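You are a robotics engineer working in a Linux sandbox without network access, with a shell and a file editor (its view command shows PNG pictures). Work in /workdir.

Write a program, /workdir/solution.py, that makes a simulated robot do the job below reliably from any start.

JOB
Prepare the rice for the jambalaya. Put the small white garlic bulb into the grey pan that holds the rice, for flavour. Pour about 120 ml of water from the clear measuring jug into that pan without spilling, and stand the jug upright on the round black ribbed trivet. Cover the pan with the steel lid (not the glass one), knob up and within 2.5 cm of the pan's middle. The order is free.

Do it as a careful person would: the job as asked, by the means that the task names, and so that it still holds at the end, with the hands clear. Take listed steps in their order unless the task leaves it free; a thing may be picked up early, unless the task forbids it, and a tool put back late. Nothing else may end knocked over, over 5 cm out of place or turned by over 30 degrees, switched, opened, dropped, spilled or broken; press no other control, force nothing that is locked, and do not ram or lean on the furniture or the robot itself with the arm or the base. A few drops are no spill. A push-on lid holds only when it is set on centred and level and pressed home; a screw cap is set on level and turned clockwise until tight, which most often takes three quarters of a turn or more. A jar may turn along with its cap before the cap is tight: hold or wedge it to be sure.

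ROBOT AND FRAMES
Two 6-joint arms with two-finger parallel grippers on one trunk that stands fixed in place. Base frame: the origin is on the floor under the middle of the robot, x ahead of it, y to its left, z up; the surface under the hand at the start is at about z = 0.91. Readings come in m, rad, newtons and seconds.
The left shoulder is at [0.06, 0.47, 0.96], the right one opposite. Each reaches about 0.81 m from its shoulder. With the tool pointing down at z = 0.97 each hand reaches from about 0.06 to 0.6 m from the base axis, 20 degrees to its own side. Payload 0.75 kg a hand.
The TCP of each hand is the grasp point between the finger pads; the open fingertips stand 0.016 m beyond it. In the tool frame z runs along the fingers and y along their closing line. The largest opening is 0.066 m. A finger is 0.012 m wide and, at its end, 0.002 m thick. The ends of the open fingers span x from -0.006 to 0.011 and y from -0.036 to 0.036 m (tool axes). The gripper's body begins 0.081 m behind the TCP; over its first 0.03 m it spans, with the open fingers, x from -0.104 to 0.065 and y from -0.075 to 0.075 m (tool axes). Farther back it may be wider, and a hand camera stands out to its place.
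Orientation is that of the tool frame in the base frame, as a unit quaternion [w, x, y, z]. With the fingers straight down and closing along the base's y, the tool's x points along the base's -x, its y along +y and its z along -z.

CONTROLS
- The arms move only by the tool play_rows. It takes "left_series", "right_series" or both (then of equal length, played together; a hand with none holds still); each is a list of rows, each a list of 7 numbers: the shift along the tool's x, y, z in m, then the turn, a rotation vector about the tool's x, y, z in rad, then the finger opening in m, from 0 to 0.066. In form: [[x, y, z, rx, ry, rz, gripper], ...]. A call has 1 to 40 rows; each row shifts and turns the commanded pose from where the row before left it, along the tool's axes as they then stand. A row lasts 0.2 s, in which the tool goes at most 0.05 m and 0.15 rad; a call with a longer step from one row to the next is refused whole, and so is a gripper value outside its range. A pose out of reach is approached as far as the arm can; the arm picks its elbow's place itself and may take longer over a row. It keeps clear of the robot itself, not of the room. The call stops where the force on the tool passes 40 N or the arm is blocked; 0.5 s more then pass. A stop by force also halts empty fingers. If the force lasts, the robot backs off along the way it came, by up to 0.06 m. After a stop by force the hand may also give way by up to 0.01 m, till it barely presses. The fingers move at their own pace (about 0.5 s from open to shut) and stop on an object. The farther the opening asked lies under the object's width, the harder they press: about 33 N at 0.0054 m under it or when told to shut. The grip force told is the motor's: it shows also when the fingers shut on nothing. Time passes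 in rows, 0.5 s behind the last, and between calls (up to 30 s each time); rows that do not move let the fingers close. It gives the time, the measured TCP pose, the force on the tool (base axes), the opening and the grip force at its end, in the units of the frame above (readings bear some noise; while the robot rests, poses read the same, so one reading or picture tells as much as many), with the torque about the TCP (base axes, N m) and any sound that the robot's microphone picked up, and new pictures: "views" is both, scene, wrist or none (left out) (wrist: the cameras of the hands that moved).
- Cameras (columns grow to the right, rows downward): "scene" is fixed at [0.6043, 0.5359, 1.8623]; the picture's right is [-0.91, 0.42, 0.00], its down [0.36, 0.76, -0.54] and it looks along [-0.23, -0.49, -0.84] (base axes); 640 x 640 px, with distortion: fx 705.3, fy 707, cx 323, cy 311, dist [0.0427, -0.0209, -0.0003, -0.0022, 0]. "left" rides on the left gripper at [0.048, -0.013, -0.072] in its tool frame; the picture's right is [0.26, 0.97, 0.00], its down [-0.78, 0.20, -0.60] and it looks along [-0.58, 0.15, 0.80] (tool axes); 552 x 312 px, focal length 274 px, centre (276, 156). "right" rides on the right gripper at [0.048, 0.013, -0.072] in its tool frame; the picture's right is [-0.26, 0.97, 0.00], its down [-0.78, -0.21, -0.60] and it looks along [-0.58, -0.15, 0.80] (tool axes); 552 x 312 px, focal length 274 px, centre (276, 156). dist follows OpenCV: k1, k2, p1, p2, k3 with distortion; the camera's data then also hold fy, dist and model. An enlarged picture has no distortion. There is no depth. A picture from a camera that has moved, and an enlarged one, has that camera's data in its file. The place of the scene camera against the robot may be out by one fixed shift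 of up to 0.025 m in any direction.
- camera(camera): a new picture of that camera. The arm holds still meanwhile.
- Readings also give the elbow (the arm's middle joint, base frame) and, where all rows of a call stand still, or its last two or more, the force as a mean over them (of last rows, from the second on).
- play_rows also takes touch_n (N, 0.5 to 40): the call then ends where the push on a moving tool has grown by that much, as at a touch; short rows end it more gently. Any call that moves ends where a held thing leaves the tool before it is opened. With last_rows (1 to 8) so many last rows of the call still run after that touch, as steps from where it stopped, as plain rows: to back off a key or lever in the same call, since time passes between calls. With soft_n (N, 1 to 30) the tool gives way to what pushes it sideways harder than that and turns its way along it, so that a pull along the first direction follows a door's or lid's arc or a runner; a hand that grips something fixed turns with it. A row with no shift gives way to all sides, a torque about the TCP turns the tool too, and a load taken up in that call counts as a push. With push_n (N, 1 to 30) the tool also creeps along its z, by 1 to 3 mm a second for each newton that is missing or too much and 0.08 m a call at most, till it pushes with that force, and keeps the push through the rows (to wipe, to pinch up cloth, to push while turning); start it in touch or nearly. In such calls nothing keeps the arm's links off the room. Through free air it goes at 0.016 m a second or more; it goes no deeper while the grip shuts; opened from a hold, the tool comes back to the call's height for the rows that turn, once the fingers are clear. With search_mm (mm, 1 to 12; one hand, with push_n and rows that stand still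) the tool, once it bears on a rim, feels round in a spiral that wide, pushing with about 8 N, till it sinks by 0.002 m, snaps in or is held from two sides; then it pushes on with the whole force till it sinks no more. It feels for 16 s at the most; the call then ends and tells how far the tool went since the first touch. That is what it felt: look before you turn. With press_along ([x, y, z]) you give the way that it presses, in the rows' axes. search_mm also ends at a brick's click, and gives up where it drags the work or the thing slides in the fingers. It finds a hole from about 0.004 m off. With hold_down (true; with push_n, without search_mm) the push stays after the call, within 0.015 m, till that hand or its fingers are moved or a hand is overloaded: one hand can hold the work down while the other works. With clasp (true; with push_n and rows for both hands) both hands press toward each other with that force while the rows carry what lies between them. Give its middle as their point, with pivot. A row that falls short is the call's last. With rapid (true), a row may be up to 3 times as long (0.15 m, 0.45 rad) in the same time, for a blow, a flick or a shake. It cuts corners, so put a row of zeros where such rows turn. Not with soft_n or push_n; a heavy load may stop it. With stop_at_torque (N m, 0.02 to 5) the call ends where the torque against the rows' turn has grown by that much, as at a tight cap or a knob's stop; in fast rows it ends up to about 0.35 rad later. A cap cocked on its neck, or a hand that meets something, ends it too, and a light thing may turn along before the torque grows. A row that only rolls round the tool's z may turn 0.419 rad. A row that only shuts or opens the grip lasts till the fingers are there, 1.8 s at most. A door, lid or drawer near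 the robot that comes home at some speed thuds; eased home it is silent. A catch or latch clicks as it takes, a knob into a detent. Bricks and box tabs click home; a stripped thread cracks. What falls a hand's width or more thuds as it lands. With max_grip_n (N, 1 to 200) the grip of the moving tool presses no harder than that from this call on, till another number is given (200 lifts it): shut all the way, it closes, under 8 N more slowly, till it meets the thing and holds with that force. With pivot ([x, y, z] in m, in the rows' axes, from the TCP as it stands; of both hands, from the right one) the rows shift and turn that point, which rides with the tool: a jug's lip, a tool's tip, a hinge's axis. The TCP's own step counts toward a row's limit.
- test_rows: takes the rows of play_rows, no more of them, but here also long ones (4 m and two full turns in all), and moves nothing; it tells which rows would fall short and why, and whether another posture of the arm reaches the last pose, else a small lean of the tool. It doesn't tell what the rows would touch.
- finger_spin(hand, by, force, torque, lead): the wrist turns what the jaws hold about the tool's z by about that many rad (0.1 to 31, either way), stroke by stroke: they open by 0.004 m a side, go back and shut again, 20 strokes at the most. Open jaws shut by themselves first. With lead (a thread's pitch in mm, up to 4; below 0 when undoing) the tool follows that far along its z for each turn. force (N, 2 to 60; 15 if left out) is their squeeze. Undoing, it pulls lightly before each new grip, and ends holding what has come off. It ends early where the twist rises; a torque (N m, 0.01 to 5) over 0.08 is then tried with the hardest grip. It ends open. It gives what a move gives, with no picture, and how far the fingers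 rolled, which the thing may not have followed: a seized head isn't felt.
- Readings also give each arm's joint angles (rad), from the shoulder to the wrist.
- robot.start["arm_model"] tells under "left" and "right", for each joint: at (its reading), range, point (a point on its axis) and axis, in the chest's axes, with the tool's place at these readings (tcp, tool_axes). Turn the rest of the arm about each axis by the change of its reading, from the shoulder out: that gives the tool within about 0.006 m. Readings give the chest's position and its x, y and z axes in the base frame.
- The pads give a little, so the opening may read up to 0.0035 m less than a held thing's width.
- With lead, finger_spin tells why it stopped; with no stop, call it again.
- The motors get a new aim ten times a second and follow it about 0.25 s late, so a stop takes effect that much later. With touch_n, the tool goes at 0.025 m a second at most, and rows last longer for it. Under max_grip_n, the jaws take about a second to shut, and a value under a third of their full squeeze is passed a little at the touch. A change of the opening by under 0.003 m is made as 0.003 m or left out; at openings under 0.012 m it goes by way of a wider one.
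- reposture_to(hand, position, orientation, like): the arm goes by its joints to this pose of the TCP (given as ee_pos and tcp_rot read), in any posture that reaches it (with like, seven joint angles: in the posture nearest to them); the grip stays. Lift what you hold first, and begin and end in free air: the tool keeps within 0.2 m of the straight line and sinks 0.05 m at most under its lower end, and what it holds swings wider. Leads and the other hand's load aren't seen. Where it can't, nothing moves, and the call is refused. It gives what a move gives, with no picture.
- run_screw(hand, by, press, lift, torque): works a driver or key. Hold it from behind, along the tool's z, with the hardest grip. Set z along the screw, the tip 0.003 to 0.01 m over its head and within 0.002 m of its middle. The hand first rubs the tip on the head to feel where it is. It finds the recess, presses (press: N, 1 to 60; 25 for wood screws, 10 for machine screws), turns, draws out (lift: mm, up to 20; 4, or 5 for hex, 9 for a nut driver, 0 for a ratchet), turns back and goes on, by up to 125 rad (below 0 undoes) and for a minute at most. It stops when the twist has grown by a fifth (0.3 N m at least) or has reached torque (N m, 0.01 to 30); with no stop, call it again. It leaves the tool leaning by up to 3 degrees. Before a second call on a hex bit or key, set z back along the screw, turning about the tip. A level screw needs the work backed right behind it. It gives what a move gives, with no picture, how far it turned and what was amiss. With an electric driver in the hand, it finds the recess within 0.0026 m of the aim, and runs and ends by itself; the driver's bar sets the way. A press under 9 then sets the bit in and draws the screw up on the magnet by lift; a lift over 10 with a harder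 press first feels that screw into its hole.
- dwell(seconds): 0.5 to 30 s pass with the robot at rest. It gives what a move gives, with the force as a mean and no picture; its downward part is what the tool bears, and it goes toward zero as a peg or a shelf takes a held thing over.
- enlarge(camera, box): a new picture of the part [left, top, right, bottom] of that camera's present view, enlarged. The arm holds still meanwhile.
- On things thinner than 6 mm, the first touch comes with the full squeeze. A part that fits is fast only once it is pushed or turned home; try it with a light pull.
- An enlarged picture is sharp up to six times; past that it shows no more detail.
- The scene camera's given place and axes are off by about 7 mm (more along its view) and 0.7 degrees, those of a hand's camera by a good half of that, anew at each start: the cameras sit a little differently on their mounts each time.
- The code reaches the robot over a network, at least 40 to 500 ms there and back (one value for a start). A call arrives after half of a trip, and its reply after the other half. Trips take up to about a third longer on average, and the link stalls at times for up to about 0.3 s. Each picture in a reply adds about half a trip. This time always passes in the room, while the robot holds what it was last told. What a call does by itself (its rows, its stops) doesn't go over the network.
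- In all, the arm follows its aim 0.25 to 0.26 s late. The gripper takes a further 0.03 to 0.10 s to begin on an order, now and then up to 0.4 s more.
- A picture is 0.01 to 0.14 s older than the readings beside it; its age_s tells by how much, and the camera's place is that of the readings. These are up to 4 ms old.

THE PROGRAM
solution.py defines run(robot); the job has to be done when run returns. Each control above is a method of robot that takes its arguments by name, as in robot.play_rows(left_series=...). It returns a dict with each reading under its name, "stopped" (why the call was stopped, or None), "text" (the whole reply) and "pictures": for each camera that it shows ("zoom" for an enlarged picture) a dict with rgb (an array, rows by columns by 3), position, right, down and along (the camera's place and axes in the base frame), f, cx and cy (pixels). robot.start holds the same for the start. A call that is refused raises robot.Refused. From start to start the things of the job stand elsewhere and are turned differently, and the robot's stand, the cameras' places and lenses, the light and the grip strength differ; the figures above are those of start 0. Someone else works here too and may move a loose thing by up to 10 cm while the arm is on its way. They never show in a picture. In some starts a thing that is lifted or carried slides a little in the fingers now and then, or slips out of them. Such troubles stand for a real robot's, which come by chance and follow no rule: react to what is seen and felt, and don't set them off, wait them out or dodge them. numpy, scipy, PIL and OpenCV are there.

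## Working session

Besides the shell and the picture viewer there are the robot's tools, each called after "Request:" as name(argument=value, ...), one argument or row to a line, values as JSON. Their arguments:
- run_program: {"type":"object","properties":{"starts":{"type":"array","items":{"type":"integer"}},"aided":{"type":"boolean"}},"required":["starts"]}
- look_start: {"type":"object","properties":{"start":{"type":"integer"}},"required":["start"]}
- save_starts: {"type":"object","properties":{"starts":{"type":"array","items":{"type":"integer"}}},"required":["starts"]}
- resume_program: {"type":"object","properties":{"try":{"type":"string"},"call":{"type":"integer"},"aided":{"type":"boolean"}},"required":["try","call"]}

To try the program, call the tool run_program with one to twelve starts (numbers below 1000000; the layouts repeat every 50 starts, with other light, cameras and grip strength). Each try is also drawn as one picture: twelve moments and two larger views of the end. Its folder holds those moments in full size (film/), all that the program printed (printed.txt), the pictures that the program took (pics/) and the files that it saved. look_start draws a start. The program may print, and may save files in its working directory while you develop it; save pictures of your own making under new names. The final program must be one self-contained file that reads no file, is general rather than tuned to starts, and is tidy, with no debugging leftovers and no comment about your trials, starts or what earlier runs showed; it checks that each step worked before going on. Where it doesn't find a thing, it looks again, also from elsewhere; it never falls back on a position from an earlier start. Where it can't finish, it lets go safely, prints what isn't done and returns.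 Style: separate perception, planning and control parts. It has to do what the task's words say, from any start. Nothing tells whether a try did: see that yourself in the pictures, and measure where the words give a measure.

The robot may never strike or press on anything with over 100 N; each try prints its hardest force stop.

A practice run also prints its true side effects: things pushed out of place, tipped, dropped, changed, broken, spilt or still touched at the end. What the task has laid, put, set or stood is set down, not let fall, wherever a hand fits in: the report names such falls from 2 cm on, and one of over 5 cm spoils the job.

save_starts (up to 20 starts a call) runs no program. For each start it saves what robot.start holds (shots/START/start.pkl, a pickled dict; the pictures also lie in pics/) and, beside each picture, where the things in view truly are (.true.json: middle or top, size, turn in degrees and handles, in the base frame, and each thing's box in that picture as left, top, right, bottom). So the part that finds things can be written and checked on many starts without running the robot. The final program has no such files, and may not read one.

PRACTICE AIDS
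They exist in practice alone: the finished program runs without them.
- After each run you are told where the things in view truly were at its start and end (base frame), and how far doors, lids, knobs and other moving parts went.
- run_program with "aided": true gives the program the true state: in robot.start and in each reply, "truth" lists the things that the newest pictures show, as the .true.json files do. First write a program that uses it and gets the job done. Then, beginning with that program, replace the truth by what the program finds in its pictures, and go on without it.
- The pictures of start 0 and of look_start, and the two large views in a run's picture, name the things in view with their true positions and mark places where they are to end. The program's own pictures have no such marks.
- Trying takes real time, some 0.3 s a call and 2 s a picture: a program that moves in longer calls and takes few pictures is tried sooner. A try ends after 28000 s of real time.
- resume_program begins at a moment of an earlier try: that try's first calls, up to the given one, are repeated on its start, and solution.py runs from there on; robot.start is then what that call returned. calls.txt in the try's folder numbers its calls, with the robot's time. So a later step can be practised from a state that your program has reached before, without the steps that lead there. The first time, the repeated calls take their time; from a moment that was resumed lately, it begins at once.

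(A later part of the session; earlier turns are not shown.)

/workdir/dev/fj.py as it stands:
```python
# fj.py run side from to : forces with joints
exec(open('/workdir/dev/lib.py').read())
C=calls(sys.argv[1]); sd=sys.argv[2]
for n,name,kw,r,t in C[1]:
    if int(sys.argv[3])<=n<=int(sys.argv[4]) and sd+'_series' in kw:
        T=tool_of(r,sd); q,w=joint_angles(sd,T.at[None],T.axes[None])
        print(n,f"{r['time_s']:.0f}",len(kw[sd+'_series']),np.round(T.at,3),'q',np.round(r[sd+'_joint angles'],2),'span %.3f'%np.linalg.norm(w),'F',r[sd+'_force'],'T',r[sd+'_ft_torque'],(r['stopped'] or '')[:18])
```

Request:
run_program(
  starts=[0,27,10,11,21,30,26,8],
  aided=true,
)

```text
start 0: the program ran to its end; ended at 322 s after 125 calls; force stops 0; side effects: none; picture: runs/018_start0/film.png
truly, at the start (base frame, m): garlic bulb middle [0.419, 0.234, 0.936], turned 19.0 degrees; rice pan middle [0.514, -0.023, 0.962], turned 19.0 degrees; measuring jug middle [0.374, -0.356, 0.982], turned -111.0 degrees; trivet top [0.573, -0.296, 0.928], turned -92.0 degrees; steel lid middle [0.601, 0.253, 0.937], turned -112.0 degrees; rice pan rim top [0.514, -0.023, 1.014], turned 19.0 degrees; lid middle [0.44, -0.58, 1.004], turned 90.0 degrees; lid middle [0.41, -0.65, 1.004], turned 90.0 degrees; oregano jar middle [0.44, -0.58, 0.96], turned 90.0 degrees; paprika jar middle [0.41, -0.65, 0.96], turned 90.0 degrees; salt shaker middle [0.43, -0.72, 0.954], turned 90.0 degrees; pepper mill middle [0.38, -0.8, 1.0], turned 90.0 degrees; trivet middle [0.573, -0.296, 0.919], turned -92.0 degrees; onion middle [0.4, 0.84, 0.949], turned 90.0 degrees
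truly, at the end (base frame, m): garlic bulb middle [0.534, -0.051, 0.943], turned 157.0 degrees; rice pan middle [0.516, -0.02, 0.962], turned 16.0 degrees; measuring jug middle [0.417, -0.354, 0.982], turned -115.0 degrees; trivet top [0.573, -0.296, 0.928], turned -92.0 degrees; steel lid middle [0.601, 0.253, 0.937], turned -112.0 degrees; rice pan rim top [0.516, -0.02, 1.014], turned 16.0 degrees; lid middle [0.41, -0.65, 1.004], turned 90.0 degrees; lid middle [0.44, -0.58, 1.004], turned 90.0 degrees; paprika jar middle [0.41, -0.65, 0.96], turned 90.0 degrees; oregano jar middle [0.44, -0.58, 0.96], turned 90.0 degrees; pepper mill middle [0.38, -0.8, 1.0], turned 90.0 degrees; salt shaker middle [0.43, -0.72, 0.954], turned 90.0 degrees; hot sauce bottle middle [0.4, -0.9, 1.001], turned 90.0 degrees
Trying again, because the jug is not where it was.
Trying again, because the jug is not where it was.
Stopping, because the jug is not where it was. Not done: pour the water and stand the jug on the trivet, cover the pan.

start 27: the program ran to its end; ended at 278 s after 107 calls; force stops 20, the hardest at 40 N; side effects: water jug is still touched; water jug does not stay where it was left; picture: runs/018_start27/film.png
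truly, at the start (base frame, m): garlic bulb middle [0.473, 0.257, 0.936], turned 131.0 degrees; rice pan middle [0.599, 0.013, 0.962], turned -170.0 degrees; measuring jug middle [0.496, -0.243, 0.982], turned 71.0 degrees; trivet top [0.69, -0.24, 0.928], turned 90.0 degrees; steel lid middle [0.66, 0.27, 0.937], turned 76.0 degrees; rice pan rim top [0.599, 0.013, 1.014], turned -170.0 degrees; lid middle [0.51, -0.6, 1.004], turned 90.0 degrees; lid middle [0.54, -0.53, 1.004], turned 90.0 degrees; paprika jar middle [0.51, -0.6, 0.96], turned 90.0 degrees; oregano jar middle [0.54, -0.53, 0.96], turned 90.0 degrees; salt shaker middle [0.53, -0.67, 0.954], turned 90.0 degrees; pepper mill middle [0.48, -0.75, 1.0], turned 90.0 degrees
truly, at the end (base frame, m): garlic bulb middle [0.608, 0.028, 0.935], turned 94.0 degrees; rice pan middle [0.595, 0.015, 0.962], turned -172.0 degrees; measuring jug middle [0.452, 0.117, 1.055], turned 142.0 degrees; trivet top [0.69, -0.24, 0.928], turned 90.0 degrees; steel lid middle [0.66, 0.27, 0.937], turned 76.0 degrees; rice pan rim top [0.595, 0.015, 1.014], turned -172.0 degrees
Trying again, because the right arm did not get through: stopped in row 3 (right hand): the force on the tool passed its limit at 40 N (the readings are from after the stop); the commanded pose is now the measured one.
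Trying again, because the right arm did not get through: stopped in row 5 (right hand): the force on the tool passed its limit at 40 N (the readings are from after the stop); the commanded pose is now the measured one.
Stopping, because the right arm did not get through: stopped in row 4 (right hand): the force on the tool passed its limit at 40 N (the readings are from after the stop); the commanded pose is now the measured one. Not done: pour the water and stand the jug on the trivet, cover the pan.
The right arm stays where it is, because the right arm did not get through: stopped in row 4 (right hand): the force on the tool passed its limit at 40 N (the readings are from after the stop); the commanded pose is now the measured one.

start 10: the program ran to its end; ended at 497 s after 184 calls; force stops 0; side effects: none; picture: runs/018_start10/film.png
truly, at the start (base frame, m): garlic bulb middle [0.433, 0.286, 0.936], turned 163.0 degrees; rice pan middle [0.522, 0.008, 0.962], turned -179.0 degrees; measuring jug middle [0.353, -0.291, 0.982], turned -85.0 degrees; trivet top [0.569, -0.275, 0.928], turned -89.0 degrees; steel lid middle [0.659, 0.352, 0.937], turned -12.0 degrees; rice pan rim top [0.522, 0.008, 1.014], turned -179.0 degrees; lid middle [0.44, -0.53, 1.004], turned 90.0 degrees; lid middle [0.41, -0.6, 1.004], turned 90.0 degrees; oregano jar middle [0.44, -0.53, 0.96], turned 90.0 degrees; paprika jar middle [0.41, -0.6, 0.96], turned 90.0 degrees; pepper mill middle [0.38, -0.75, 1.0], turned 90.0 degrees; trivet middle [0.569, -0.275, 0.919], turned -89.0 degrees; hot sauce bottle middle [0.4, -0.85, 1.001], turned 90.0 degrees
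truly, at the end (base frame, m): rice pan middle [0.521, 0.011, 0.962], turned 176.0 degrees; measuring jug middle [0.569, -0.285, 1.0], turned -120.0 degrees; trivet top [0.569, -0.275, 0.928], turned -89.0 degrees; steel lid middle [0.522, 0.01, 1.035], turned -34.0 degrees; rice pan rim top [0.521, 0.011, 1.014], turned 176.0 degrees; lid middle [0.41, -0.6, 1.004], turned 90.0 degrees; lid middle [0.44, -0.53, 1.004], turned 90.0 degrees; paprika jar middle [0.41, -0.6, 0.96], turned 90.0 degrees; oregano jar middle [0.44, -0.53, 0.96], turned 90.0 degrees; pepper mill middle [0.38, -0.75, 1.0], turned 90.0 degrees; salt shaker middle [0.43, -0.67, 0.954], turned 90.0 degrees; hot sauce bottle middle [0.4, -0.85, 1.001], turned 90.0 degrees
truly, parts that move: heat dial turns from 0 (shut) to 180 (open) degrees: 0 at the start, 0 to 0 on the way, 0 at the end; kitchen timer's dial turns from 0 (shut) to 355 (open) degrees: 0 at the start, 0 to 0 on the way, 0 at the end
Water poured into the pan: 114 ml
Done.

start 11: the program ran to its end; ended at 580 s after 187 calls; force stops 0; side effects: none; picture: runs/018_start11/film.png
truly, at the start (base frame, m): garlic bulb middle [0.479, 0.16, 0.936], turned -24.0 degrees; rice pan middle [0.536, -0.024, 0.962], turned 71.0 degrees; measuring jug middle [0.484, -0.302, 0.982], turned -1.0 degrees; trivet top [0.683, -0.351, 0.928], turned 85.0 degrees; steel lid middle [0.649, 0.313, 0.937], turned 63.0 degrees; rice pan rim top [0.536, -0.024, 1.014], turned 71.0 degrees; lid middle [0.51, -0.6, 1.004], turned 90.0 degrees; lid middle [0.54, -0.53, 1.004], turned 90.0 degrees; paprika jar middle [0.51, -0.6, 0.96], turned 90.0 degrees; oregano jar middle [0.54, -0.53, 0.96], turned 90.0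 degrees; salt shaker middle [0.53, -0.67, 0.954], turned 90.0 degrees; pepper mill middle [0.48, -0.75, 1.0], turned 90.0 degrees; lid middle [0.5, -0.85, 1.087], turned 90.0 degrees
truly, at the end (base frame, m): rice pan middle [0.533, -0.024, 0.962], turned 69.0 degrees; measuring jug middle [0.686, -0.363, 1.0], turned -92.0 degrees; trivet top [0.683, -0.351, 0.928], turned 85.0 degrees; steel lid middle [0.532, -0.022, 1.035], turned 14.0 degrees; rice pan rim top [0.533, -0.024, 1.014], turned 69.0 degrees; lid middle [0.51, -0.6, 1.004], turned 90.0 degrees; pepper mill middle [0.48, -0.75, 1.0], turned 90.0 degrees; paprika jar middle [0.51, -0.6, 0.96], turned 90.0 degrees; lid middle [0.54, -0.53, 1.004], turned 90.0 degrees; oregano jar middle [0.54, -0.53, 0.96], turned 90.0 degrees; salt shaker middle [0.53, -0.67, 0.954], turned 90.0 degrees
truly, parts that move: heat dial turns from 0 (shut) to 180 (open) degrees: 0 at the start, 0 to 0 on the way, 0 at the end; kitchen timer's dial turns from 0 (shut) to 355 (open) degrees: 0 at the start, 0 to 0 on the way, 0 at the end
Water poured into the pan: 112 ml
Done.

start 21: the program ran to its end; ended at 386 s after 168 calls; force stops 0; side effects: none; picture: runs/018_start21/film.png
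truly, at the start (base frame, m): garlic bulb middle [0.387, 0.174, 0.936], turned 104.0 degrees; rice pan middle [0.375, 0.006, 0.962], turned 87.0 degrees; measuring jug middle [0.357, -0.245, 0.982], turned -76.0 degrees; trivet top [0.568, -0.23, 0.928], turned 0.0 degrees; steel lid middle [0.463, 0.315, 0.937], turned 0.0 degrees; rice pan rim top [0.375, 0.006, 1.014], turned 87.0 degrees; lid middle [0.44, -0.53, 1.004], turned 90.0 degrees; lid middle [0.41, -0.6, 1.004], turned 90.0 degrees; oregano jar middle [0.44, -0.53, 0.96], turned 90.0 degrees; paprika jar middle [0.41, -0.6, 0.96], turned 90.0 degrees; pepper mill middle [0.38, -0.75, 1.0], turned 90.0 degrees; hot sauce bottle middle [0.4, -0.85, 1.001], turned 90.0 degrees; trivet middle [0.568, -0.23, 0.919], turned 0.0 degrees
truly, at the end (base frame, m): rice pan middle [0.375, 0.006, 0.962], turned 87.0 degrees; measuring jug middle [0.561, -0.242, 1.0], turned -118.0 degrees; trivet top [0.568, -0.23, 0.928], turned 0.0 degrees; steel lid middle [0.375, 0.004, 1.035], turned -34.0 degrees; rice pan rim top [0.375, 0.006, 1.014], turned 87.0 degrees; lid middle [0.41, -0.6, 1.004], turned 90.0 degrees; lid middle [0.44, -0.53, 1.004], turned 90.0 degrees; paprika jar middle [0.41, -0.6, 0.96], turned 90.0 degrees; pepper mill middle [0.38, -0.75, 1.0], turned 90.0 degrees; oregano jar middle [0.44, -0.53, 0.96], turned 90.0 degrees; salt shaker middle [0.43, -0.67, 0.954], turned 90.0 degrees; onion middle [0.4, 0.89, 0.949], turned 90.0 degrees
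Water poured into the pan: 122 ml
Done.

start 30: the program ran to its end; ended at 607 s after 214 calls; force stops 0; side effects: none; picture: runs/018_start30/film.png
truly, at the start (base frame, m): garlic bulb middle [0.433, 0.356, 0.936], turned 53.0 degrees; rice pan middle [0.517, 0.081, 0.962], turned -62.0 degrees; measuring jug middle [0.41, -0.17, 0.982], turned 149.0 degrees; trivet top [0.624, -0.281, 0.928], turned -88.0 degrees; steel lid middle [0.595, 0.332, 0.937], turned 76.0 degrees; rice pan rim top [0.517, 0.081, 1.014], turned -62.0 degrees; lid middle [0.46, -0.55, 1.004], turned 90.0 degrees; lid middle [0.49, -0.48, 1.004], turned 90.0 degrees; paprika jar middle [0.46, -0.55, 0.96], turned 90.0 degrees; oregano jar middle [0.49, -0.48, 0.96], turned 90.0 degrees; salt shaker middle [0.48, -0.62, 0.954], turned 90.0 degrees; pepper mill middle [0.43, -0.7, 1.0], turned 90.0 degrees; hot sauce bottle middle [0.45, -0.8, 1.001], turned 90.0 degrees; trivet middle [0.624, -0.281, 0.919], turned -88.0 degrees
truly, at the end (base frame, m): rice pan middle [0.517, 0.081, 0.962], turned -63.0 degrees; measuring jug middle [0.624, -0.27, 1.0], turned 97.0 degrees; trivet top [0.624, -0.281, 0.928], turned -88.0 degrees; steel lid middle [0.518, 0.085, 1.039], turned 30.0 degrees; rice pan rim top [0.517, 0.081, 1.014], turned -63.0 degrees; lid middle [0.46, -0.55, 1.004], turned 90.0 degrees; pepper mill middle [0.43, -0.7, 1.0], turned 90.0 degrees; paprika jar middle [0.46, -0.55, 0.96], turned 90.0 degrees; lid middle [0.49, -0.48, 1.004], turned 90.0 degrees; lid middle [0.45, -0.8, 1.087], turned 90.0 degrees; salt shaker middle [0.48, -0.62, 0.954], turned 90.0 degrees; hot sauce bottle middle [0.45, -0.8, 1.001], turned 90.0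 degrees
truly, parts that move: heat dial turns from 0 (shut) to 180 (open) degrees: 0 at the start, 0 to 0 on the way, 0 at the end; kitchen timer's dial turns from 0 (shut) to 355 (open) degrees: 0 at the start, 0 to 0 on the way, 0 at the end
Trying again, because the jug is not where it was.
Water poured into the pan: 118 ml
Done.

start 26: the program ran to its end; ended at 207 s after 84 calls; force stops 0; side effects: none; picture: runs/018_start26/film.png
truly, at the start (base frame, m): garlic bulb middle [0.365, 0.214, 0.936], turned 26.0 degrees; rice pan middle [0.437, -0.101, 0.962], turned -13.0 degrees; measuring jug middle [0.37, -0.36, 0.982], turned -137.0 degrees; trivet top [0.59, -0.34, 0.928], turned 90.0 degrees; steel lid middle [0.704, 0.093, 0.937], turned 180.0 degrees; rice pan rim top [0.437, -0.101, 1.014], turned -13.0 degrees; onion middle [0.4, 0.79, 0.949], turned 90.0 degrees; trivet middle [0.59, -0.34, 0.919], turned 90.0 degrees
truly, at the end (base frame, m): garlic bulb middle [0.451, -0.135, 0.943], turned 164.0 degrees; rice pan middle [0.437, -0.097, 0.962], turned -13.0 degrees; measuring jug middle [0.37, -0.36, 0.982], turned -137.0 degrees; trivet top [0.59, -0.34, 0.928], turned 90.0 degrees; steel lid middle [0.704, 0.093, 0.937], turned 180.0 degrees; rice pan rim top [0.437, -0.097, 1.014], turned -13.0 degrees; onion middle [0.4, 0.79, 0.949], turned 90.0 degrees
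Trying again, because the right hand did not get where it was sent.
Trying again, because there is no clear way to the jug.
Stopping, because there is no clear way to the jug. Not done: pour the water and stand the jug on the trivet, cover the pan.

start 8: the program ran to its end; ended at 36 s after 44 calls; force stops 0; side effects: none; picture: runs/018_start8/film.png
truly, at the start (base frame, m): garlic bulb middle [0.419, 0.307, 0.936], turned -172.0 degrees; rice pan middle [0.495, 0.131, 0.962], turned -4.0 degrees; measuring jug middle [0.376, -0.086, 0.982], turned -77.0 degrees; trivet top [0.59, -0.14, 0.928], turned 90.0 degrees; steel lid middle [0.664, 0.364, 0.937], turned 97.0 degrees; rice pan rim top [0.495, 0.131, 1.014], turned -4.0 degrees; lid middle [0.41, -0.5, 1.004], turned 90.0 degrees; lid middle [0.44, -0.43, 1.004], turned 90.0 degrees; paprika jar middle [0.41, -0.5, 0.96], turned 90.0 degrees; oregano jar middle [0.44, -0.43, 0.96], turned 90.0 degrees; pepper mill middle [0.38, -0.65, 1.0], turned 90.0 degrees; salt shaker middle [0.43, -0.57, 0.954], turned 90.0 degrees; hot sauce bottle middle [0.4, -0.75, 1.001], turned 90.0 degrees; glass lid middle [0.665, -0.52, 0.949], turned 115.0 degrees
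truly, at the end (base frame, m): garlic bulb middle [0.419, 0.307, 0.936], turned -172.0 degrees; rice pan middle [0.495, 0.131, 0.962], turned -4.0 degrees; measuring jug middle [0.376, -0.086, 0.982], turned -77.0 degrees; trivet top [0.59, -0.14, 0.928], turned 90.0 degrees; steel lid middle [0.664, 0.364, 0.937], turned 97.0 degrees; rice pan rim top [0.495, 0.131, 1.014], turned -4.0 degrees; pepper mill middle [0.38, -0.65, 1.0], turned 90.0 degrees; lid middle [0.41, -0.5, 1.004], turned 90.0 degrees; paprika jar middle [0.41, -0.5, 0.96], turned 90.0 degrees; salt shaker middle [0.43, -0.57, 0.954], turned 90.0 degrees; lid middle [0.44, -0.43, 1.004], turned 90.0 degrees; hot sauce bottle middle [0.4, -0.75, 1.001], turned 90.0 degrees; oregano jar middle [0.44, -0.43, 0.96], turned 90.0 degrees; kitchen roll middle [0.38, -0.96, 1.025], turned 90.0 degrees
Trying again, because there is no clear way to the garlic.
Trying again, because there is no clear way to the garlic.
Stopping, because there is no clear way to the garlic. Not done: put the garlic into the pan, pour the water and stand the jug on the trivet, cover the pan.
```

```bash
cd /workdir; cut -c1-190 runs/018_start8/log.txt; echo; cut -c1-190 runs/018_start26/log.txt | grep -v "settle left\|drift pan" 
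```

```text
[1 1s] play_rows ['left hand out of reach, approached as far as the arm can: row 4 (row 4: joint 5 at its end (1 is at the shoulder); short by 0.008 m and 0.0 rad)']
[3 5s] play_rows ['left hand out of reach, approached as far as the arm can: row 2 (row 2: joint 5 at its end (1 is at the shoulder); short by 0.041 m and 0.0 rad)']
[6 6s] confirm pan sup 0.93/0.81/1.00 shift [7, -8, 11] turn [-0.5  0.4 -0. ] tilt 0.7 true [15, 6, 4] t0
[7 11s] play_rows ['left hand out of reach, approached as far as the arm can: row 15 (row 15: joint 5 at its end (1 is at the shoulder); short by 0.003 m and 0.017 rad)']
[9 11s] confirm steel lid sup 0.86/0.83/1.00 shift [-1, 1, -1] turn [ 0.2  0.  -0. ] tilt 0.2 true [17, 4, -1] t0
[10 13s] play_rows ['left hand out of reach, approached as far as the arm can: row 2 (row 2: joint 5 at its end (1 is at the shoulder); short by 0.019 m and 0.017 rad)']
[12 13s] confirm trivet sup 0.81/0.78/1.00 shift [-1, 0, 0] turn [0.2 0.2 0. ] tilt 0.3 
[13 15s] play_rows ['left hand out of reach, approached as far as the arm can: row 2 (row 2: joint 5 at its end (1 is at the shoulder); short by 0.02 m and 0.017 rad)']
[15 15s] confirm jug sup 0.88/0.77/1.00 shift [-1, 0, -4] turn [  0.    0.  -76.9] tilt 0.0 true [9, 10, -4] t0 y0
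[15 15s] water 384.4 keeps at 56.73
[16 18s] play_rows ['left hand out of reach, approached as far as the arm can: row 2 (row 2: joint 5 at its end (1 is at the shoulder); short by 0.026 m and 0.035 rad)']
[18 18s] confirm garlic sup 0.82/0.62/1.00 shift [27, 13, 1] turn [-0. -0. -0.] tilt 0.0 true [421, -372, 1] t0
[20 20s] play_rows ['left hand out of reach, approached as far as the arm can: row 3 (row 3: joint 5 at its end (1 is at the shoulder); short by 0.009 m and 0.052 rad)']
[21 20s] home_in pan sup 0.86/0.74/0.43 shift [13, 10, 18] turn [ 2.  -3.2 -0. ] tilt 3.8 
[22 20s] register sup 0.85/0.43 tcp [9, 9, -4] turn [ 1.2 -0.9 -2.5]
[23 20s] drift pan sup 0.94/0.83/1.00 shift [0, 0, 0] turn [-0.  0.  0.] tilt 0.0 true [15, 6, 0] t0
[24 20s] confirm garlic sup 0.82/0.64/1.00 shift [1, 22, 11] turn [0.1 0.  0. ] tilt 0.1 true [421, -350, 11] t0
[25 22s] play_rows ['left hand out of reach, approached as far as the arm can: row 2 (row 2: joint 5 at its end (1 is at the shoulder); short by 0.031 m and 0.035 rad)']
[26 22s] confirm garlic sup 0.83/0.60/1.00 shift [-8, 20, -5] turn [ 0. -0.  0.] tilt 0.0 true [413, -352, -5] t0
[28 22s] confirm garlic sup 0.83/0.55/1.00 shift [-6, -21, 8] turn [0.1 0.1 0. ] tilt 0.1 true [421, -347, 8] t0
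[29 22s] confirm garlic sup 0.71/0.53/1.00 shift [14, 15, 3] turn [-0.1  0.   0. ] tilt 0.1 true [434, -402, 3] t0
[30 24s] play_rows ['left hand out of reach, approached as far as the arm can: row 2 (row 2: joint 5 at its end (1 is at the shoulder); short by 0.012 m and 0.035 rad)']
[31 26s] play_rows ['left hand out of reach, approached as far as the arm can: row 5 (row 5: joint 5 at its end (1 is at the shoulder); short by 0.004 m and 0.0 rad)']
[32 26s] home_in garlic NONE
[33 26s] drift garlic sup 0.74/0.51/1.00 shift [0, 0, 0] turn [-0.  0.  0.] tilt 0.0 true [433, -401, 0] t0
[33 26s] plan the garlic inf None
[33 26s] PRINT Trying again, because there is no clear way to the garlic.
[34 26s] confirm garlic sup 0.83/0.62/1.00 shift [23, 0, -3] turn [0.1 0.1 0. ] tilt 0.1 true [456, -402, -3] t0
[35 28s] play_rows ['left hand out of reach, approached as far as the arm can: row 4 (row 4: joint 5 at its end (1 is at the shoulder); short by 0.035 m and 0.052 rad)']
[37 29s] home_in garlic NONE
[38 29s] drift garlic sup 0.83/0.63/1.00 shift [0, 0, 0] turn [0. 0. 0.] tilt 0.0 true [456, -403, 0] t0
[38 29s] plan the garlic inf None
[38 29s] PRINT Trying again, because there is no clear way to the garlic.
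[39 29s] confirm garlic sup 0.83/0.61/1.00 shift [0, 0, 0] turn [ 0.   0.1 -0. ] tilt 0.1 true [456, -403, 0] t0
[40 34s] play_rows ['left hand out of reach, approached as far as the arm can: row 20 (row 20: joint 5 at its end (1 is at the shoulder); short by 0.046 m and 0.07 rad)']
[41 35s] play_rows ['left hand out of reach, approached as far as the arm can: row 1 (row 1: joint 5 at its end (1 is at the shoulder); short by 0.011 m and 0.017 rad)']
[42 35s] home_in garlic NONE
[43 35s] drift garlic sup 0.83/0.62/1.00 shift [0, 0, 0] turn [0. 0. 0.] tilt 0.0 true [456, -403, 0] t0
[43 35s] plan the garlic inf None
[43 35s] PRINT Stopping, because there is no clear way to the garlic. Not done: put the garlic into the pan, pour the water and stand the jug on the trivet, cover the pan.
[44 36s] play_rows ['left hand out of reach, approached as far as the arm can: row 2 (row 2: joint 5 at its end (1 is at the shoulder); short by 0.031 m and 0.035 rad)']

[2 4s] play_rows ['right hand out of reach, approached as far as the arm can: row 5 (row 5: joint 5 at its end (1 is at the shoulder); short by 0.021 m and 0.0 rad)']
[3 5s] play_rows ['right hand out of reach, approached as far as the arm can: row 2 (row 2: joint 5 at its end (1 is at the shoulder); short by 0.038 m and 0.0 rad)']
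[5 5s] confirm pan sup 0.95/0.85/1.00 shift [4, -5, 7] turn [ 0.5  0.1 -0. ] tilt 0.5 true [-19, -3, -6] t0
[6 8s] play_rows ['right hand out of reach, approached as far as the arm can: row 2 (row 2: joint 5 at its end (1 is at the shoulder); short by 0.041 m and 0.0 rad)']
[8 8s] confirm steel lid sup 0.88/0.85/1.00 shift [0, 1, -1] turn [ 0.2 -0.  -0. ] tilt 0.2 true [-21, 0, -1] t0
[9 10s] play_rows ['right hand out of reach, approached as far as the arm can: row 2 (row 2: joint 5 at its end (1 is at the shoulder); short by 0.041 m and 0.017 rad)']
[11 10s] confirm trivet sup 0.82/0.77/1.00 shift [0, 0, 0] turn [-0.   0.2  0. ] tilt 0.2 true [-16, -1, 0] t0
[12 12s] play_rows ['right hand out of reach, approached as far as the arm can: row 2 (row 2: joint 5 at its end (1 is at the shoulder); short by 0.042 m and 0.0 rad)']
[15 13s] confirm jug sup 0.84/0.77/1.00 shift [-2, 0, -4] turn [  -0.1    0.  -137.1] tilt 0.0 true [-19, -1, -4] t0 y-0
[15 13s] water 286.6 keeps at 61.17
[18 19s] confirm garlic sup 0.82/0.68/1.00 shift [9, -15, 13] turn [0.2 0.1 0. ] tilt 0.2 true [-12, -21, 13] t0
[22 30s] home_in pan sup 0.80/0.69/1.00 shift [22, 0, 3] turn [ 1.3 -1.3  0.1] tilt 1.9 
[23 30s] register sup 0.77/0.56 tcp [-1, -5, 3] turn [0.9 0.3 0.9]
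[25 30s] confirm garlic sup 0.81/0.68/1.00 shift [9, -14, 14] turn [0.2 0.1 0. ] tilt 0.2 true [-11, -22, 14] t0
[28 41s] home_in garlic sup 0.84/0.68/1.00 shift [-7, 11, 14] turn [ 0. -0.  0.] tilt 0.0 
[28 41s] plan the garlic 0.10 [0.3456 0.2048 0.9354] heading -40 lean 10
[30 44s] home_in garlic sup 0.81/0.63/0.92 shift [5, -4, -8] turn [0. 0. 0.] tilt 0.0 
[33 48s] home_in garlic sup 0.88/0.70/1.00 shift [0, -1, -3] turn [ 0. -0. -0.] tilt 0.0 
[36 52s] home_in garlic sup 0.87/0.74/0.88 shift [0, 0, -1] turn [ 0. -0. -0.] tilt 0.0 
[37 54s] grip garlic rim=False width 0.0533 truth [0.365, 0.213, 0.936]
[39 56s] confirm pan sup 0.95/0.85/1.00 shift [0, 0, 0] turn [0. 0. 0.] tilt 0.0 true [-20, -3, 0] t0
[39 56s] plan the pan 6.70 [ 0.4199 -0.1092  0.9642] heading 114 lean 38
[41 65s] register sup 0.65/0.53 tcp [3, 1, 3] turn [-1.3  1.5 -1.1]
[41 65s] plan the pan 6.03 [ 0.4191 -0.1095  0.9671] heading 105 lean 39
[58 138s] lower left [-4, 1, -4] truth [0.442, -0.106, 0.966]
[61 141s] release width 0.0658 tool [ 0.4231 -0.1172  0.9664]
[65 159s] register sup 0.78/0.60 tcp [-4, -1, 4] turn [-1.3  1.3 -0.5]
[66 159s] garlic shows True
[69 170s] confirm pan sup 0.95/0.85/1.00 shift [0, 4, 0] turn [0. 0. 0.] tilt 0.0 true [-20, -3, 0] t0
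[70 170s] confirm jug sup 0.87/0.79/1.00 shift [-3, 1, -4] turn [-0.   0.   0.1] tilt 0.0 true [-19, -1, -4] t0 y0
[70 170s] water 286.6 keeps at 61.17
[72 174s] register sup 0.75/0.39 tcp [-13, 1, 2] turn [ 1.6  1.6 -0.4]
[72 174s] plan the jug 0.98 [ 0.298  -0.4234  1.0067] heading -36 lean 69
[75 192s] play_rows ['right hand out of reach, approached as far as the arm can: row 18 (row 18: joint 5 at its end (1 is at the shoulder); short by 0.006 m and 0.035 rad)']
[76 193s] play_rows ['right hand out of reach, approached as far as the arm can: row 1 (row 1: joint 5 at its end (1 is at the shoulder); short by 0.011 m and 0.07 rad)']
[77 194s] play_rows ['right hand out of reach, approached as far as the arm can: row 1 (row 1: joint 5 at its end (1 is at the shoulder); short by 0.009 m and 0.052 rad)']
[77 194s] settle right left [216, -37, -48] 79.4deg q2 [-6, 30] offset [-32, -1, 1] twist [-2.1  0.9  0.3]
[77 194s] PRINT Trying again, because the right hand did not get where it was sent.
[78 194s] confirm jug sup 0.87/0.80/1.00 shift [-3, 1, -4] turn [-0.   0.  -0.1] tilt 0.0 true [-19, -1, -4] t0 y-0
[78 194s] water 287.4 keeps at 61.13
[79 196s] play_rows ['right hand out of reach, approached as far as the arm can: row 2 (row 2: joint 5 at its end (1 is at the shoulder); short by 0.026 m and 0.07 rad)']
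[80 196s] register None
[80 196s] plan the jug inf None
[80 196s] PRINT Trying again, because there is no clear way to the jug.
[81 196s] confirm jug sup 0.87/0.79/1.00 shift [-3, 1, -4] turn [-0.  0.  0.] tilt 0.0 true [-19, -1, -4] t0 y-0
[81 196s] water 286.6 keeps at 61.17
[82 200s] play_rows ['right hand out of reach, approached as far as the arm can: row 2 (row 2: joint 5 at its end (1 is at the shoulder); short by 0.006 m and 0.035 rad)']
[83 200s] register None
[83 200s] plan the jug inf None
[83 200s] PRINT Stopping, because there is no clear way to the jug. Not done: pour the water and stand the jug on the trivet, cover the pan.
```

```bash
cd /workdir && cut -c1-190 runs/018_start0/log.txt | awk -F'[][ ]' '$2>=44'; python dev/fj.py 018_start27 right 62 92 | cut -c1-170
```

```text
[49 142s] lower left [-6, 0, -7] truth [0.524, -0.027, 0.964]
[50 142s] drift pan sup 0.87/0.66/0.68 shift [1, -1, -4] turn [ 0.1 -0.   0. ] tilt 0.1 true [-14, 7, -4] t0
[52 145s] release width 0.0657 tool [ 0.5132 -0.0198  0.961 ]
[57 171s] register sup 0.79/0.58 tcp [-8, -5, 5] turn [-2.6 -4.8  1.2]
[58 171s] garlic shows True
[61 184s] confirm pan sup 0.90/0.68/1.00 shift [2, 3, 0] turn [0.  0.1 0. ] tilt 0.1 true [-14, 9, 0] t0
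[62 184s] confirm jug sup 0.82/0.66/1.00 shift [-2, -5, -5] turn [-0.3  0.   0. ] tilt 0.3 true [-14, 1, -5] t0 y1
[62 184s] water 400.2 keeps at 56.04
[64 189s] register sup 0.58/0.53 tcp [7, -4, 0] turn [-6.2 -1.7  1.1]
[64 189s] plan the jug 2.09 [ 0.3354 -0.2881  1.0367] heading 35 lean 6
[65 195s] settle right left [0, 0, -4] 1.1deg q2 [-20, 16] offset [-10, 0, 2] twist [ 6.2  0.7 -1.8]
[66 195s] drift jug sup 0.80/0.66/0.93 shift [-1, -3, -3] turn [-0.4 -0.1  0. ] tilt 0.4 true [-13, 3, -3] t0 y1
[68 199s] settle right left [0, -2, 1] 0.7deg q2 [-38, 16] offset [-10, 0, 2] twist [ 6.2  0.7 -1.8]
[69 199s] drift jug sup 0.79/0.60/0.72 shift [-1, -1, -3] turn [-0.3 -0.2  0.1] tilt 0.3 true [-13, 5, -3] t0 y1
[70 202s] settle right left [1, 0, -1] 0.3deg q2 [-37, 16] offset [-10, 0, 2] twist [ 6.2  0.7 -1.8]
[72 205s] settle right left [0, 0, 0] 0.3deg q2 [-37, 8] offset [-10, 0, 2] twist [ 6.2  0.7 -1.8]
[73 205s] drift jug sup 0.82/0.66/0.54 shift [-1, -2, -3] turn [-0.4  0.2 -0.9] tilt 0.5 true [-14, 4, -3] t0 y-0
[73 205s] settle right left [0, 0, 0] 0.3deg q2 [-37, 8] offset [-10, 0, 2] twist [ 6.2  0.7 -1.8]
[74 207s] grip jug rim=True width 0.0027 truth [0.374, -0.355, 0.983]
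[76 210s] sight_held jug sup 0.68/0.55/0.67 shift [0, -3, -1] turn [-1.6  0.9  3.9] tilt 2.3 true [-16, 4, 2] t2 y4
[76 210s] plan turn the jug 0.47 [ 0.3636 -0.2797  1.0769] heading 1 lean 8
[77 216s] settle right left [0, 1, -2] 0.4deg q2 [-47, -6] offset [-12, -4, 0] twist [ 6.2  0.7 -1.8]
[78 216s] sight_held jug sup 0.21/0.16/0.67 REJECTED shift [-13, -9, -36] turn [-2.7  0.4 -0.2] tilt 2.4 true [-30, -14, -28] t5 y4
[78 216s] sight_held jug sup 0.35/0.23/0.67 REJECTED shift [7, 19, -8] turn [-4.3 -6.5 -5.7] tilt 7.6 true [-2, 12, 0] t5 y-2
[82 233s] lower left [-4, -1, 2] truth [0.374, -0.343, 0.983]
[84 235s] release width 0.0357 tool [ 0.3707 -0.2752  1.0366]
[87 242s] confirm jug sup 0.81/0.70/1.00 shift [7, 4, -5] turn [-0.4 -0.2 -2.2] tilt 0.5 true [-12, 1, -5] t0 y1
[87 242s] water 401.0 keeps at 56.00
[89 247s] register sup 0.56/0.53 tcp [6, -4, 0] turn [-6.4 -1.6  1.5]
[89 247s] plan the jug 0.52 [ 0.3027 -0.3932  1.0067] heading -41 lean 69
[90 253s] settle right left [1, 0, 0] 0.6deg q2 [-28, 14] offset [-11, -1, 3] twist [ 6.3  0.9 -2.3]
[91 253s] drift jug sup 0.81/0.67/1.00 shift [-1, -3, -4] turn [-0.4 -0.1 -0.7] tilt 0.4 true [-12, 2, -4] t0 y-0
[92 256s] settle right left [1, -1, -1] 0.7deg q2 [-28, 21] offset [-11, -1, 3] twist [ 6.3  0.9 -2.3]
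[93 256s] drift jug sup 0.82/0.69/1.00 shift [-1, -3, -4] turn [-0.4 -0.1 -0.7] tilt 0.4 true [-12, 2, -4] t0 y-0
[94 259s] settle right left [1, -3, 1] 0.4deg q2 [-28, 21] offset [-11, -1, 3] twist [ 6.3  0.9 -2.3]
[95 261s] settle right left [0, 0, 0] 0.2deg q2 [-27, 21] offset [-11, -1, 3] twist [ 6.3  0.9 -2.3]
[96 261s] drift jug sup 0.24/0.17/1.00 REJECTED shift [0, 1, 1] turn [ 0.1  0.  -0.7] tilt 0.1 true [-19, 9, 1] t0 y-9
[98 266s] PRINT Trying again, because the jug is not where it was.
[99 266s] confirm jug sup 0.80/0.70/1.00 shift [7, -7, -5] turn [-0.3 -0.1  9.3] tilt 0.3 true [-13, 1, -5] t0 y1
[99 266s] water 401.9 keeps at 55.97
[101 272s] register sup 0.58/0.53 tcp [4, -3, 1] turn [-7.9 -2.   2.6]
[101 272s] plan the jug 0.59 [ 0.3217 -0.4067  1.0067] heading -32 lean 69
[102 277s] settle right left [1, 0, -1] 0.5deg q2 [-23, 30] offset [-13, 1, 3] twist [ 7.7  1.1 -3.5]
[103 277s] drift jug sup 0.81/0.67/1.00 shift [-1, -4, -5] turn [-0.3 -0.1  0. ] tilt 0.3 true [-13, 2, -5] t0 y1
[106 283s] settle right left [-1, 1, -1] 0.4deg q2 [-25, 17] offset [-13, 1, 3] twist [ 7.7  1.1 -3.5]
[107 283s] drift jug sup 0.77/0.59/1.00 shift [-1, -4, -5] turn [-0.2  0.6 -0.8] tilt 0.7 true [-13, 2, -5] t0 y0
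[108 286s] settle right left [0, 1, 1] 0.3deg q2 [-25, 12] offset [-13, 1, 3] twist [ 7.7  1.1 -3.5]
[109 288s] settle right left [0, 1, 0] 0.3deg q2 [-25, 15] offset [-13, 1, 3] twist [ 7.7  1.1 -3.5]
[110 288s] drift jug sup 0.19/0.15/1.00 REJECTED shift [3, -1, 2] turn [-0.1 -0.  -1.3] tilt 0.1 true [-21, 8, 2] t0 y-11
[112 293s] PRINT Trying again, because the jug is not where it was.
[113 293s] confirm jug sup 0.80/0.70/1.00 shift [10, -5, -4] turn [-0.7 -0.  11. ] tilt 0.7 true [-12, 2, -4] t0 y1
[113 293s] water 401.0 keeps at 56.00
[115 298s] register sup 0.59/0.53 tcp [6, -6, 0] turn [-4.9 -0.9  0.3]
[115 298s] plan the jug 0.92 [ 0.3481 -0.4199  1.0067] heading -26 lean 69
[116 304s] settle right left [0, 1, 1] 0.4deg q2 [-14, 19] offset [-11, -3, 2] twist [ 4.9  0.8 -0.8]
[117 304s] drift jug sup 0.86/0.70/1.00 shift [-1, -3, -4] turn [-0.3 -0.1 -0. ] tilt 0.3 true [-12, 2, -4] t0 y1
[118 307s] settle right left [0, 0, 1] 0.5deg q2 [-14, 24] offset [-11, -3, 2] twist [ 4.9  0.8 -0.8]
[119 307s] drift jug sup 0.88/0.71/1.00 shift [-1, -3, -4] turn [-0.3 -0.1  0. ] tilt 0.3 true [-12, 2, -4] t0 y1
[120 310s] settle right left [0, 2, 1] 0.3deg q2 [-14, 23] offset [-11, -3, 2] twist [ 4.9  0.8 -0.8]
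[121 312s] settle right left [-1, -1, -1] 0.3deg q2 [-14, 20] offset [-11, -3, 2] twist [ 4.9  0.8 -0.8]
[122 312s] drift jug sup 0.18/0.13/1.00 REJECTED shift [-1, -1, -1] turn [0.1 0.1 0.1] tilt 0.2 true [-29, 4, -1] t0 y-8
[124 316s] PRINT Stopping, because the jug is not where it was. Not done: pour the water and stand the jug on the trivet, cover the pan.
63 179 39 [ 0.457 -0.124  1.098] q [ 0.98  0.56  0.    0.79 -0.75  1.7   1.33] span 0.579 F [2.0, 3.5, 7.3] T [-0.23, 0.05, -0.24] 
65 185 22 [ 0.495 -0.144  1.02 ] q [ 1.    0.59  0.    1.28 -1.24  1.44  1.8 ] span 0.520 F [1.6, 1.7, 4.9] T [-0.06, 0.14, -0.24] 
67 187 7 [ 0.507 -0.151  1.014] q [ 0.97  0.6   0.    1.29 -1.26  1.4   1.81] span 0.518 F [0.6, 2.8, 5.0] T [-0.06, 0.17, -0.33] 
68 188 4 [ 0.51  -0.153  1.013] q [ 0.96  0.6   0.    1.29 -1.26  1.4   1.8 ] span 0.517 F [-3.0, -2.5, 2.7] T [-0.01, -0.02, -0.14] 
69 190 8 [ 0.531 -0.165  1.008] q [ 0.92  0.62  0.    1.28 -1.27  1.35  1.8 ] span 0.519 F [-10.0, -11.9, 0.2] T [-0.01, 0.07, -0.35] 
71 192 1 [ 0.532 -0.166  1.007] q [ 0.91  0.62  0.    1.27 -1.28  1.35  1.8 ] span 0.520 F [-13.1, -17.3, -0.1] T [0.13, 0.32, 0.23] 
72 195 12 [ 0.532 -0.165  1.04 ] q [ 0.91  0.59  0.    1.2  -1.25  1.39  1.72] span 0.530 F [3.1, 3.7, -12.9] T [0.39, -0.44, 0.26] 
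75 205 40 [ 0.509 -0.12   1.162] q [ 0.99  0.52  0.    0.92 -1.2   1.4   1.35] span 0.566 F [9.1, 13.3, -5.3] T [0.52, 0.06, -0.26] 
76 214 40 [0.44  0.016 1.159] q [ 1.15  0.44  0.    1.08 -1.15  0.96  1.22] span 0.547 F [5.2, 14.8, -6.7] T [0.31, -0.08, -0.3] 
77 223 40 [0.382 0.118 1.169] q [ 1.2   0.51  0.    0.94 -0.84  0.63  0.8 ] span 0.564 F [-2.5, -4.9, -0.9] T [0.2, 0.42, -0.26] 
78 231 40 [0.358 0.175 1.153] q [ 1.21  0.65  0.    0.75 -0.48  0.54  0.42] span 0.583 F [-5.7, -20.2, -9.8] T [0.58, 0.3, 0.21] 
79 233 7 [0.364 0.195 1.105] q [ 1.2   0.74  0.    0.76 -0.57  0.44  0.52] span 0.582 F [-1.7, -4.1, 1.3] T [0.1, 0.54, -0.13] 
81 239 20 [0.367 0.195 1.101] q [ 1.21  0.74  0.    0.79 -0.65  0.42  0.59] span 0.579 F [3.6, 12.0, 1.6] T [0.07, 0.52, -0.2] 
82 242 11 [0.366 0.195 1.102] q [ 1.21  0.74  0.    0.79 -0.66  0.41  0.59] span 0.579 F [6.1, 18.1, 2.1] T [0.1, 0.54, -0.2] 
83 245 11 [0.365 0.196 1.098] q [ 1.21  0.74  0.    0.8  -0.67  0.4   0.59] span 0.578 F [6.9, 25.4, 0.2] T [0.09, 0.55, -0.19] 
84 247 8 [0.366 0.195 1.1  ] q [ 1.21  0.73  0.    0.79 -0.67  0.42  0.6 ] span 0.579 F [2.3, 3.8, -11.7] T [0.51, 0.18, 0.2] 
86 252 31 [0.423 0.163 1.15 ] q [1.04 0.72 0.   0.65 0.09 0.47 0.31] span 0.590 F [5.0, 7.5, 2.5] T [0.18, 0.3, 0.02] stopped in row 15 
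87 253 35 [0.42  0.164 1.146] q [1.04 0.72 0.   0.66 0.1  0.48 0.31] span 0.590 F [-10.4, -18.7, -9.8] T [0.54, 0.08, -0.02] stopped in row 3 (
88 255 39 [0.42  0.164 1.149] q [1.04 0.72 0.   0.66 0.1  0.47 0.32] span 0.590 F [-4.7, -7.8, -5.7] T [0.55, 0.07, -0.03] stopped in row 4 (
89 256 39 [0.42  0.165 1.144] q [1.04 0.72 0.   0.67 0.11 0.47 0.32] span 0.589 F [-7.0, -13.9, -7.5] T [0.55, 0.09, 0.04] stopped in row 3 (
90 257 23 [0.419 0.165 1.141] q [1.04 0.72 0.   0.67 0.11 0.47 0.31] span 0.589 F [-7.4, -11.9, -7.1] T [0.45, -0.1, -0.02] stopped in row 5 (
91 259 28 [0.419 0.165 1.139] q [1.04 0.72 0.   0.67 0.11 0.48 0.31] span 0.589 F [-5.7, -11.1, -6.5] T [0.53, 0.04, -0.02] stopped in row 4 (
92 260 29 [0.418 0.165 1.135] q [1.04 0.72 0.   0.68 0.12 0.48 0.31] span 0.588 F [-4.3, -9.3, -5.4] T [0.54, 0.09, -0.01] stopped in row 3 (
```

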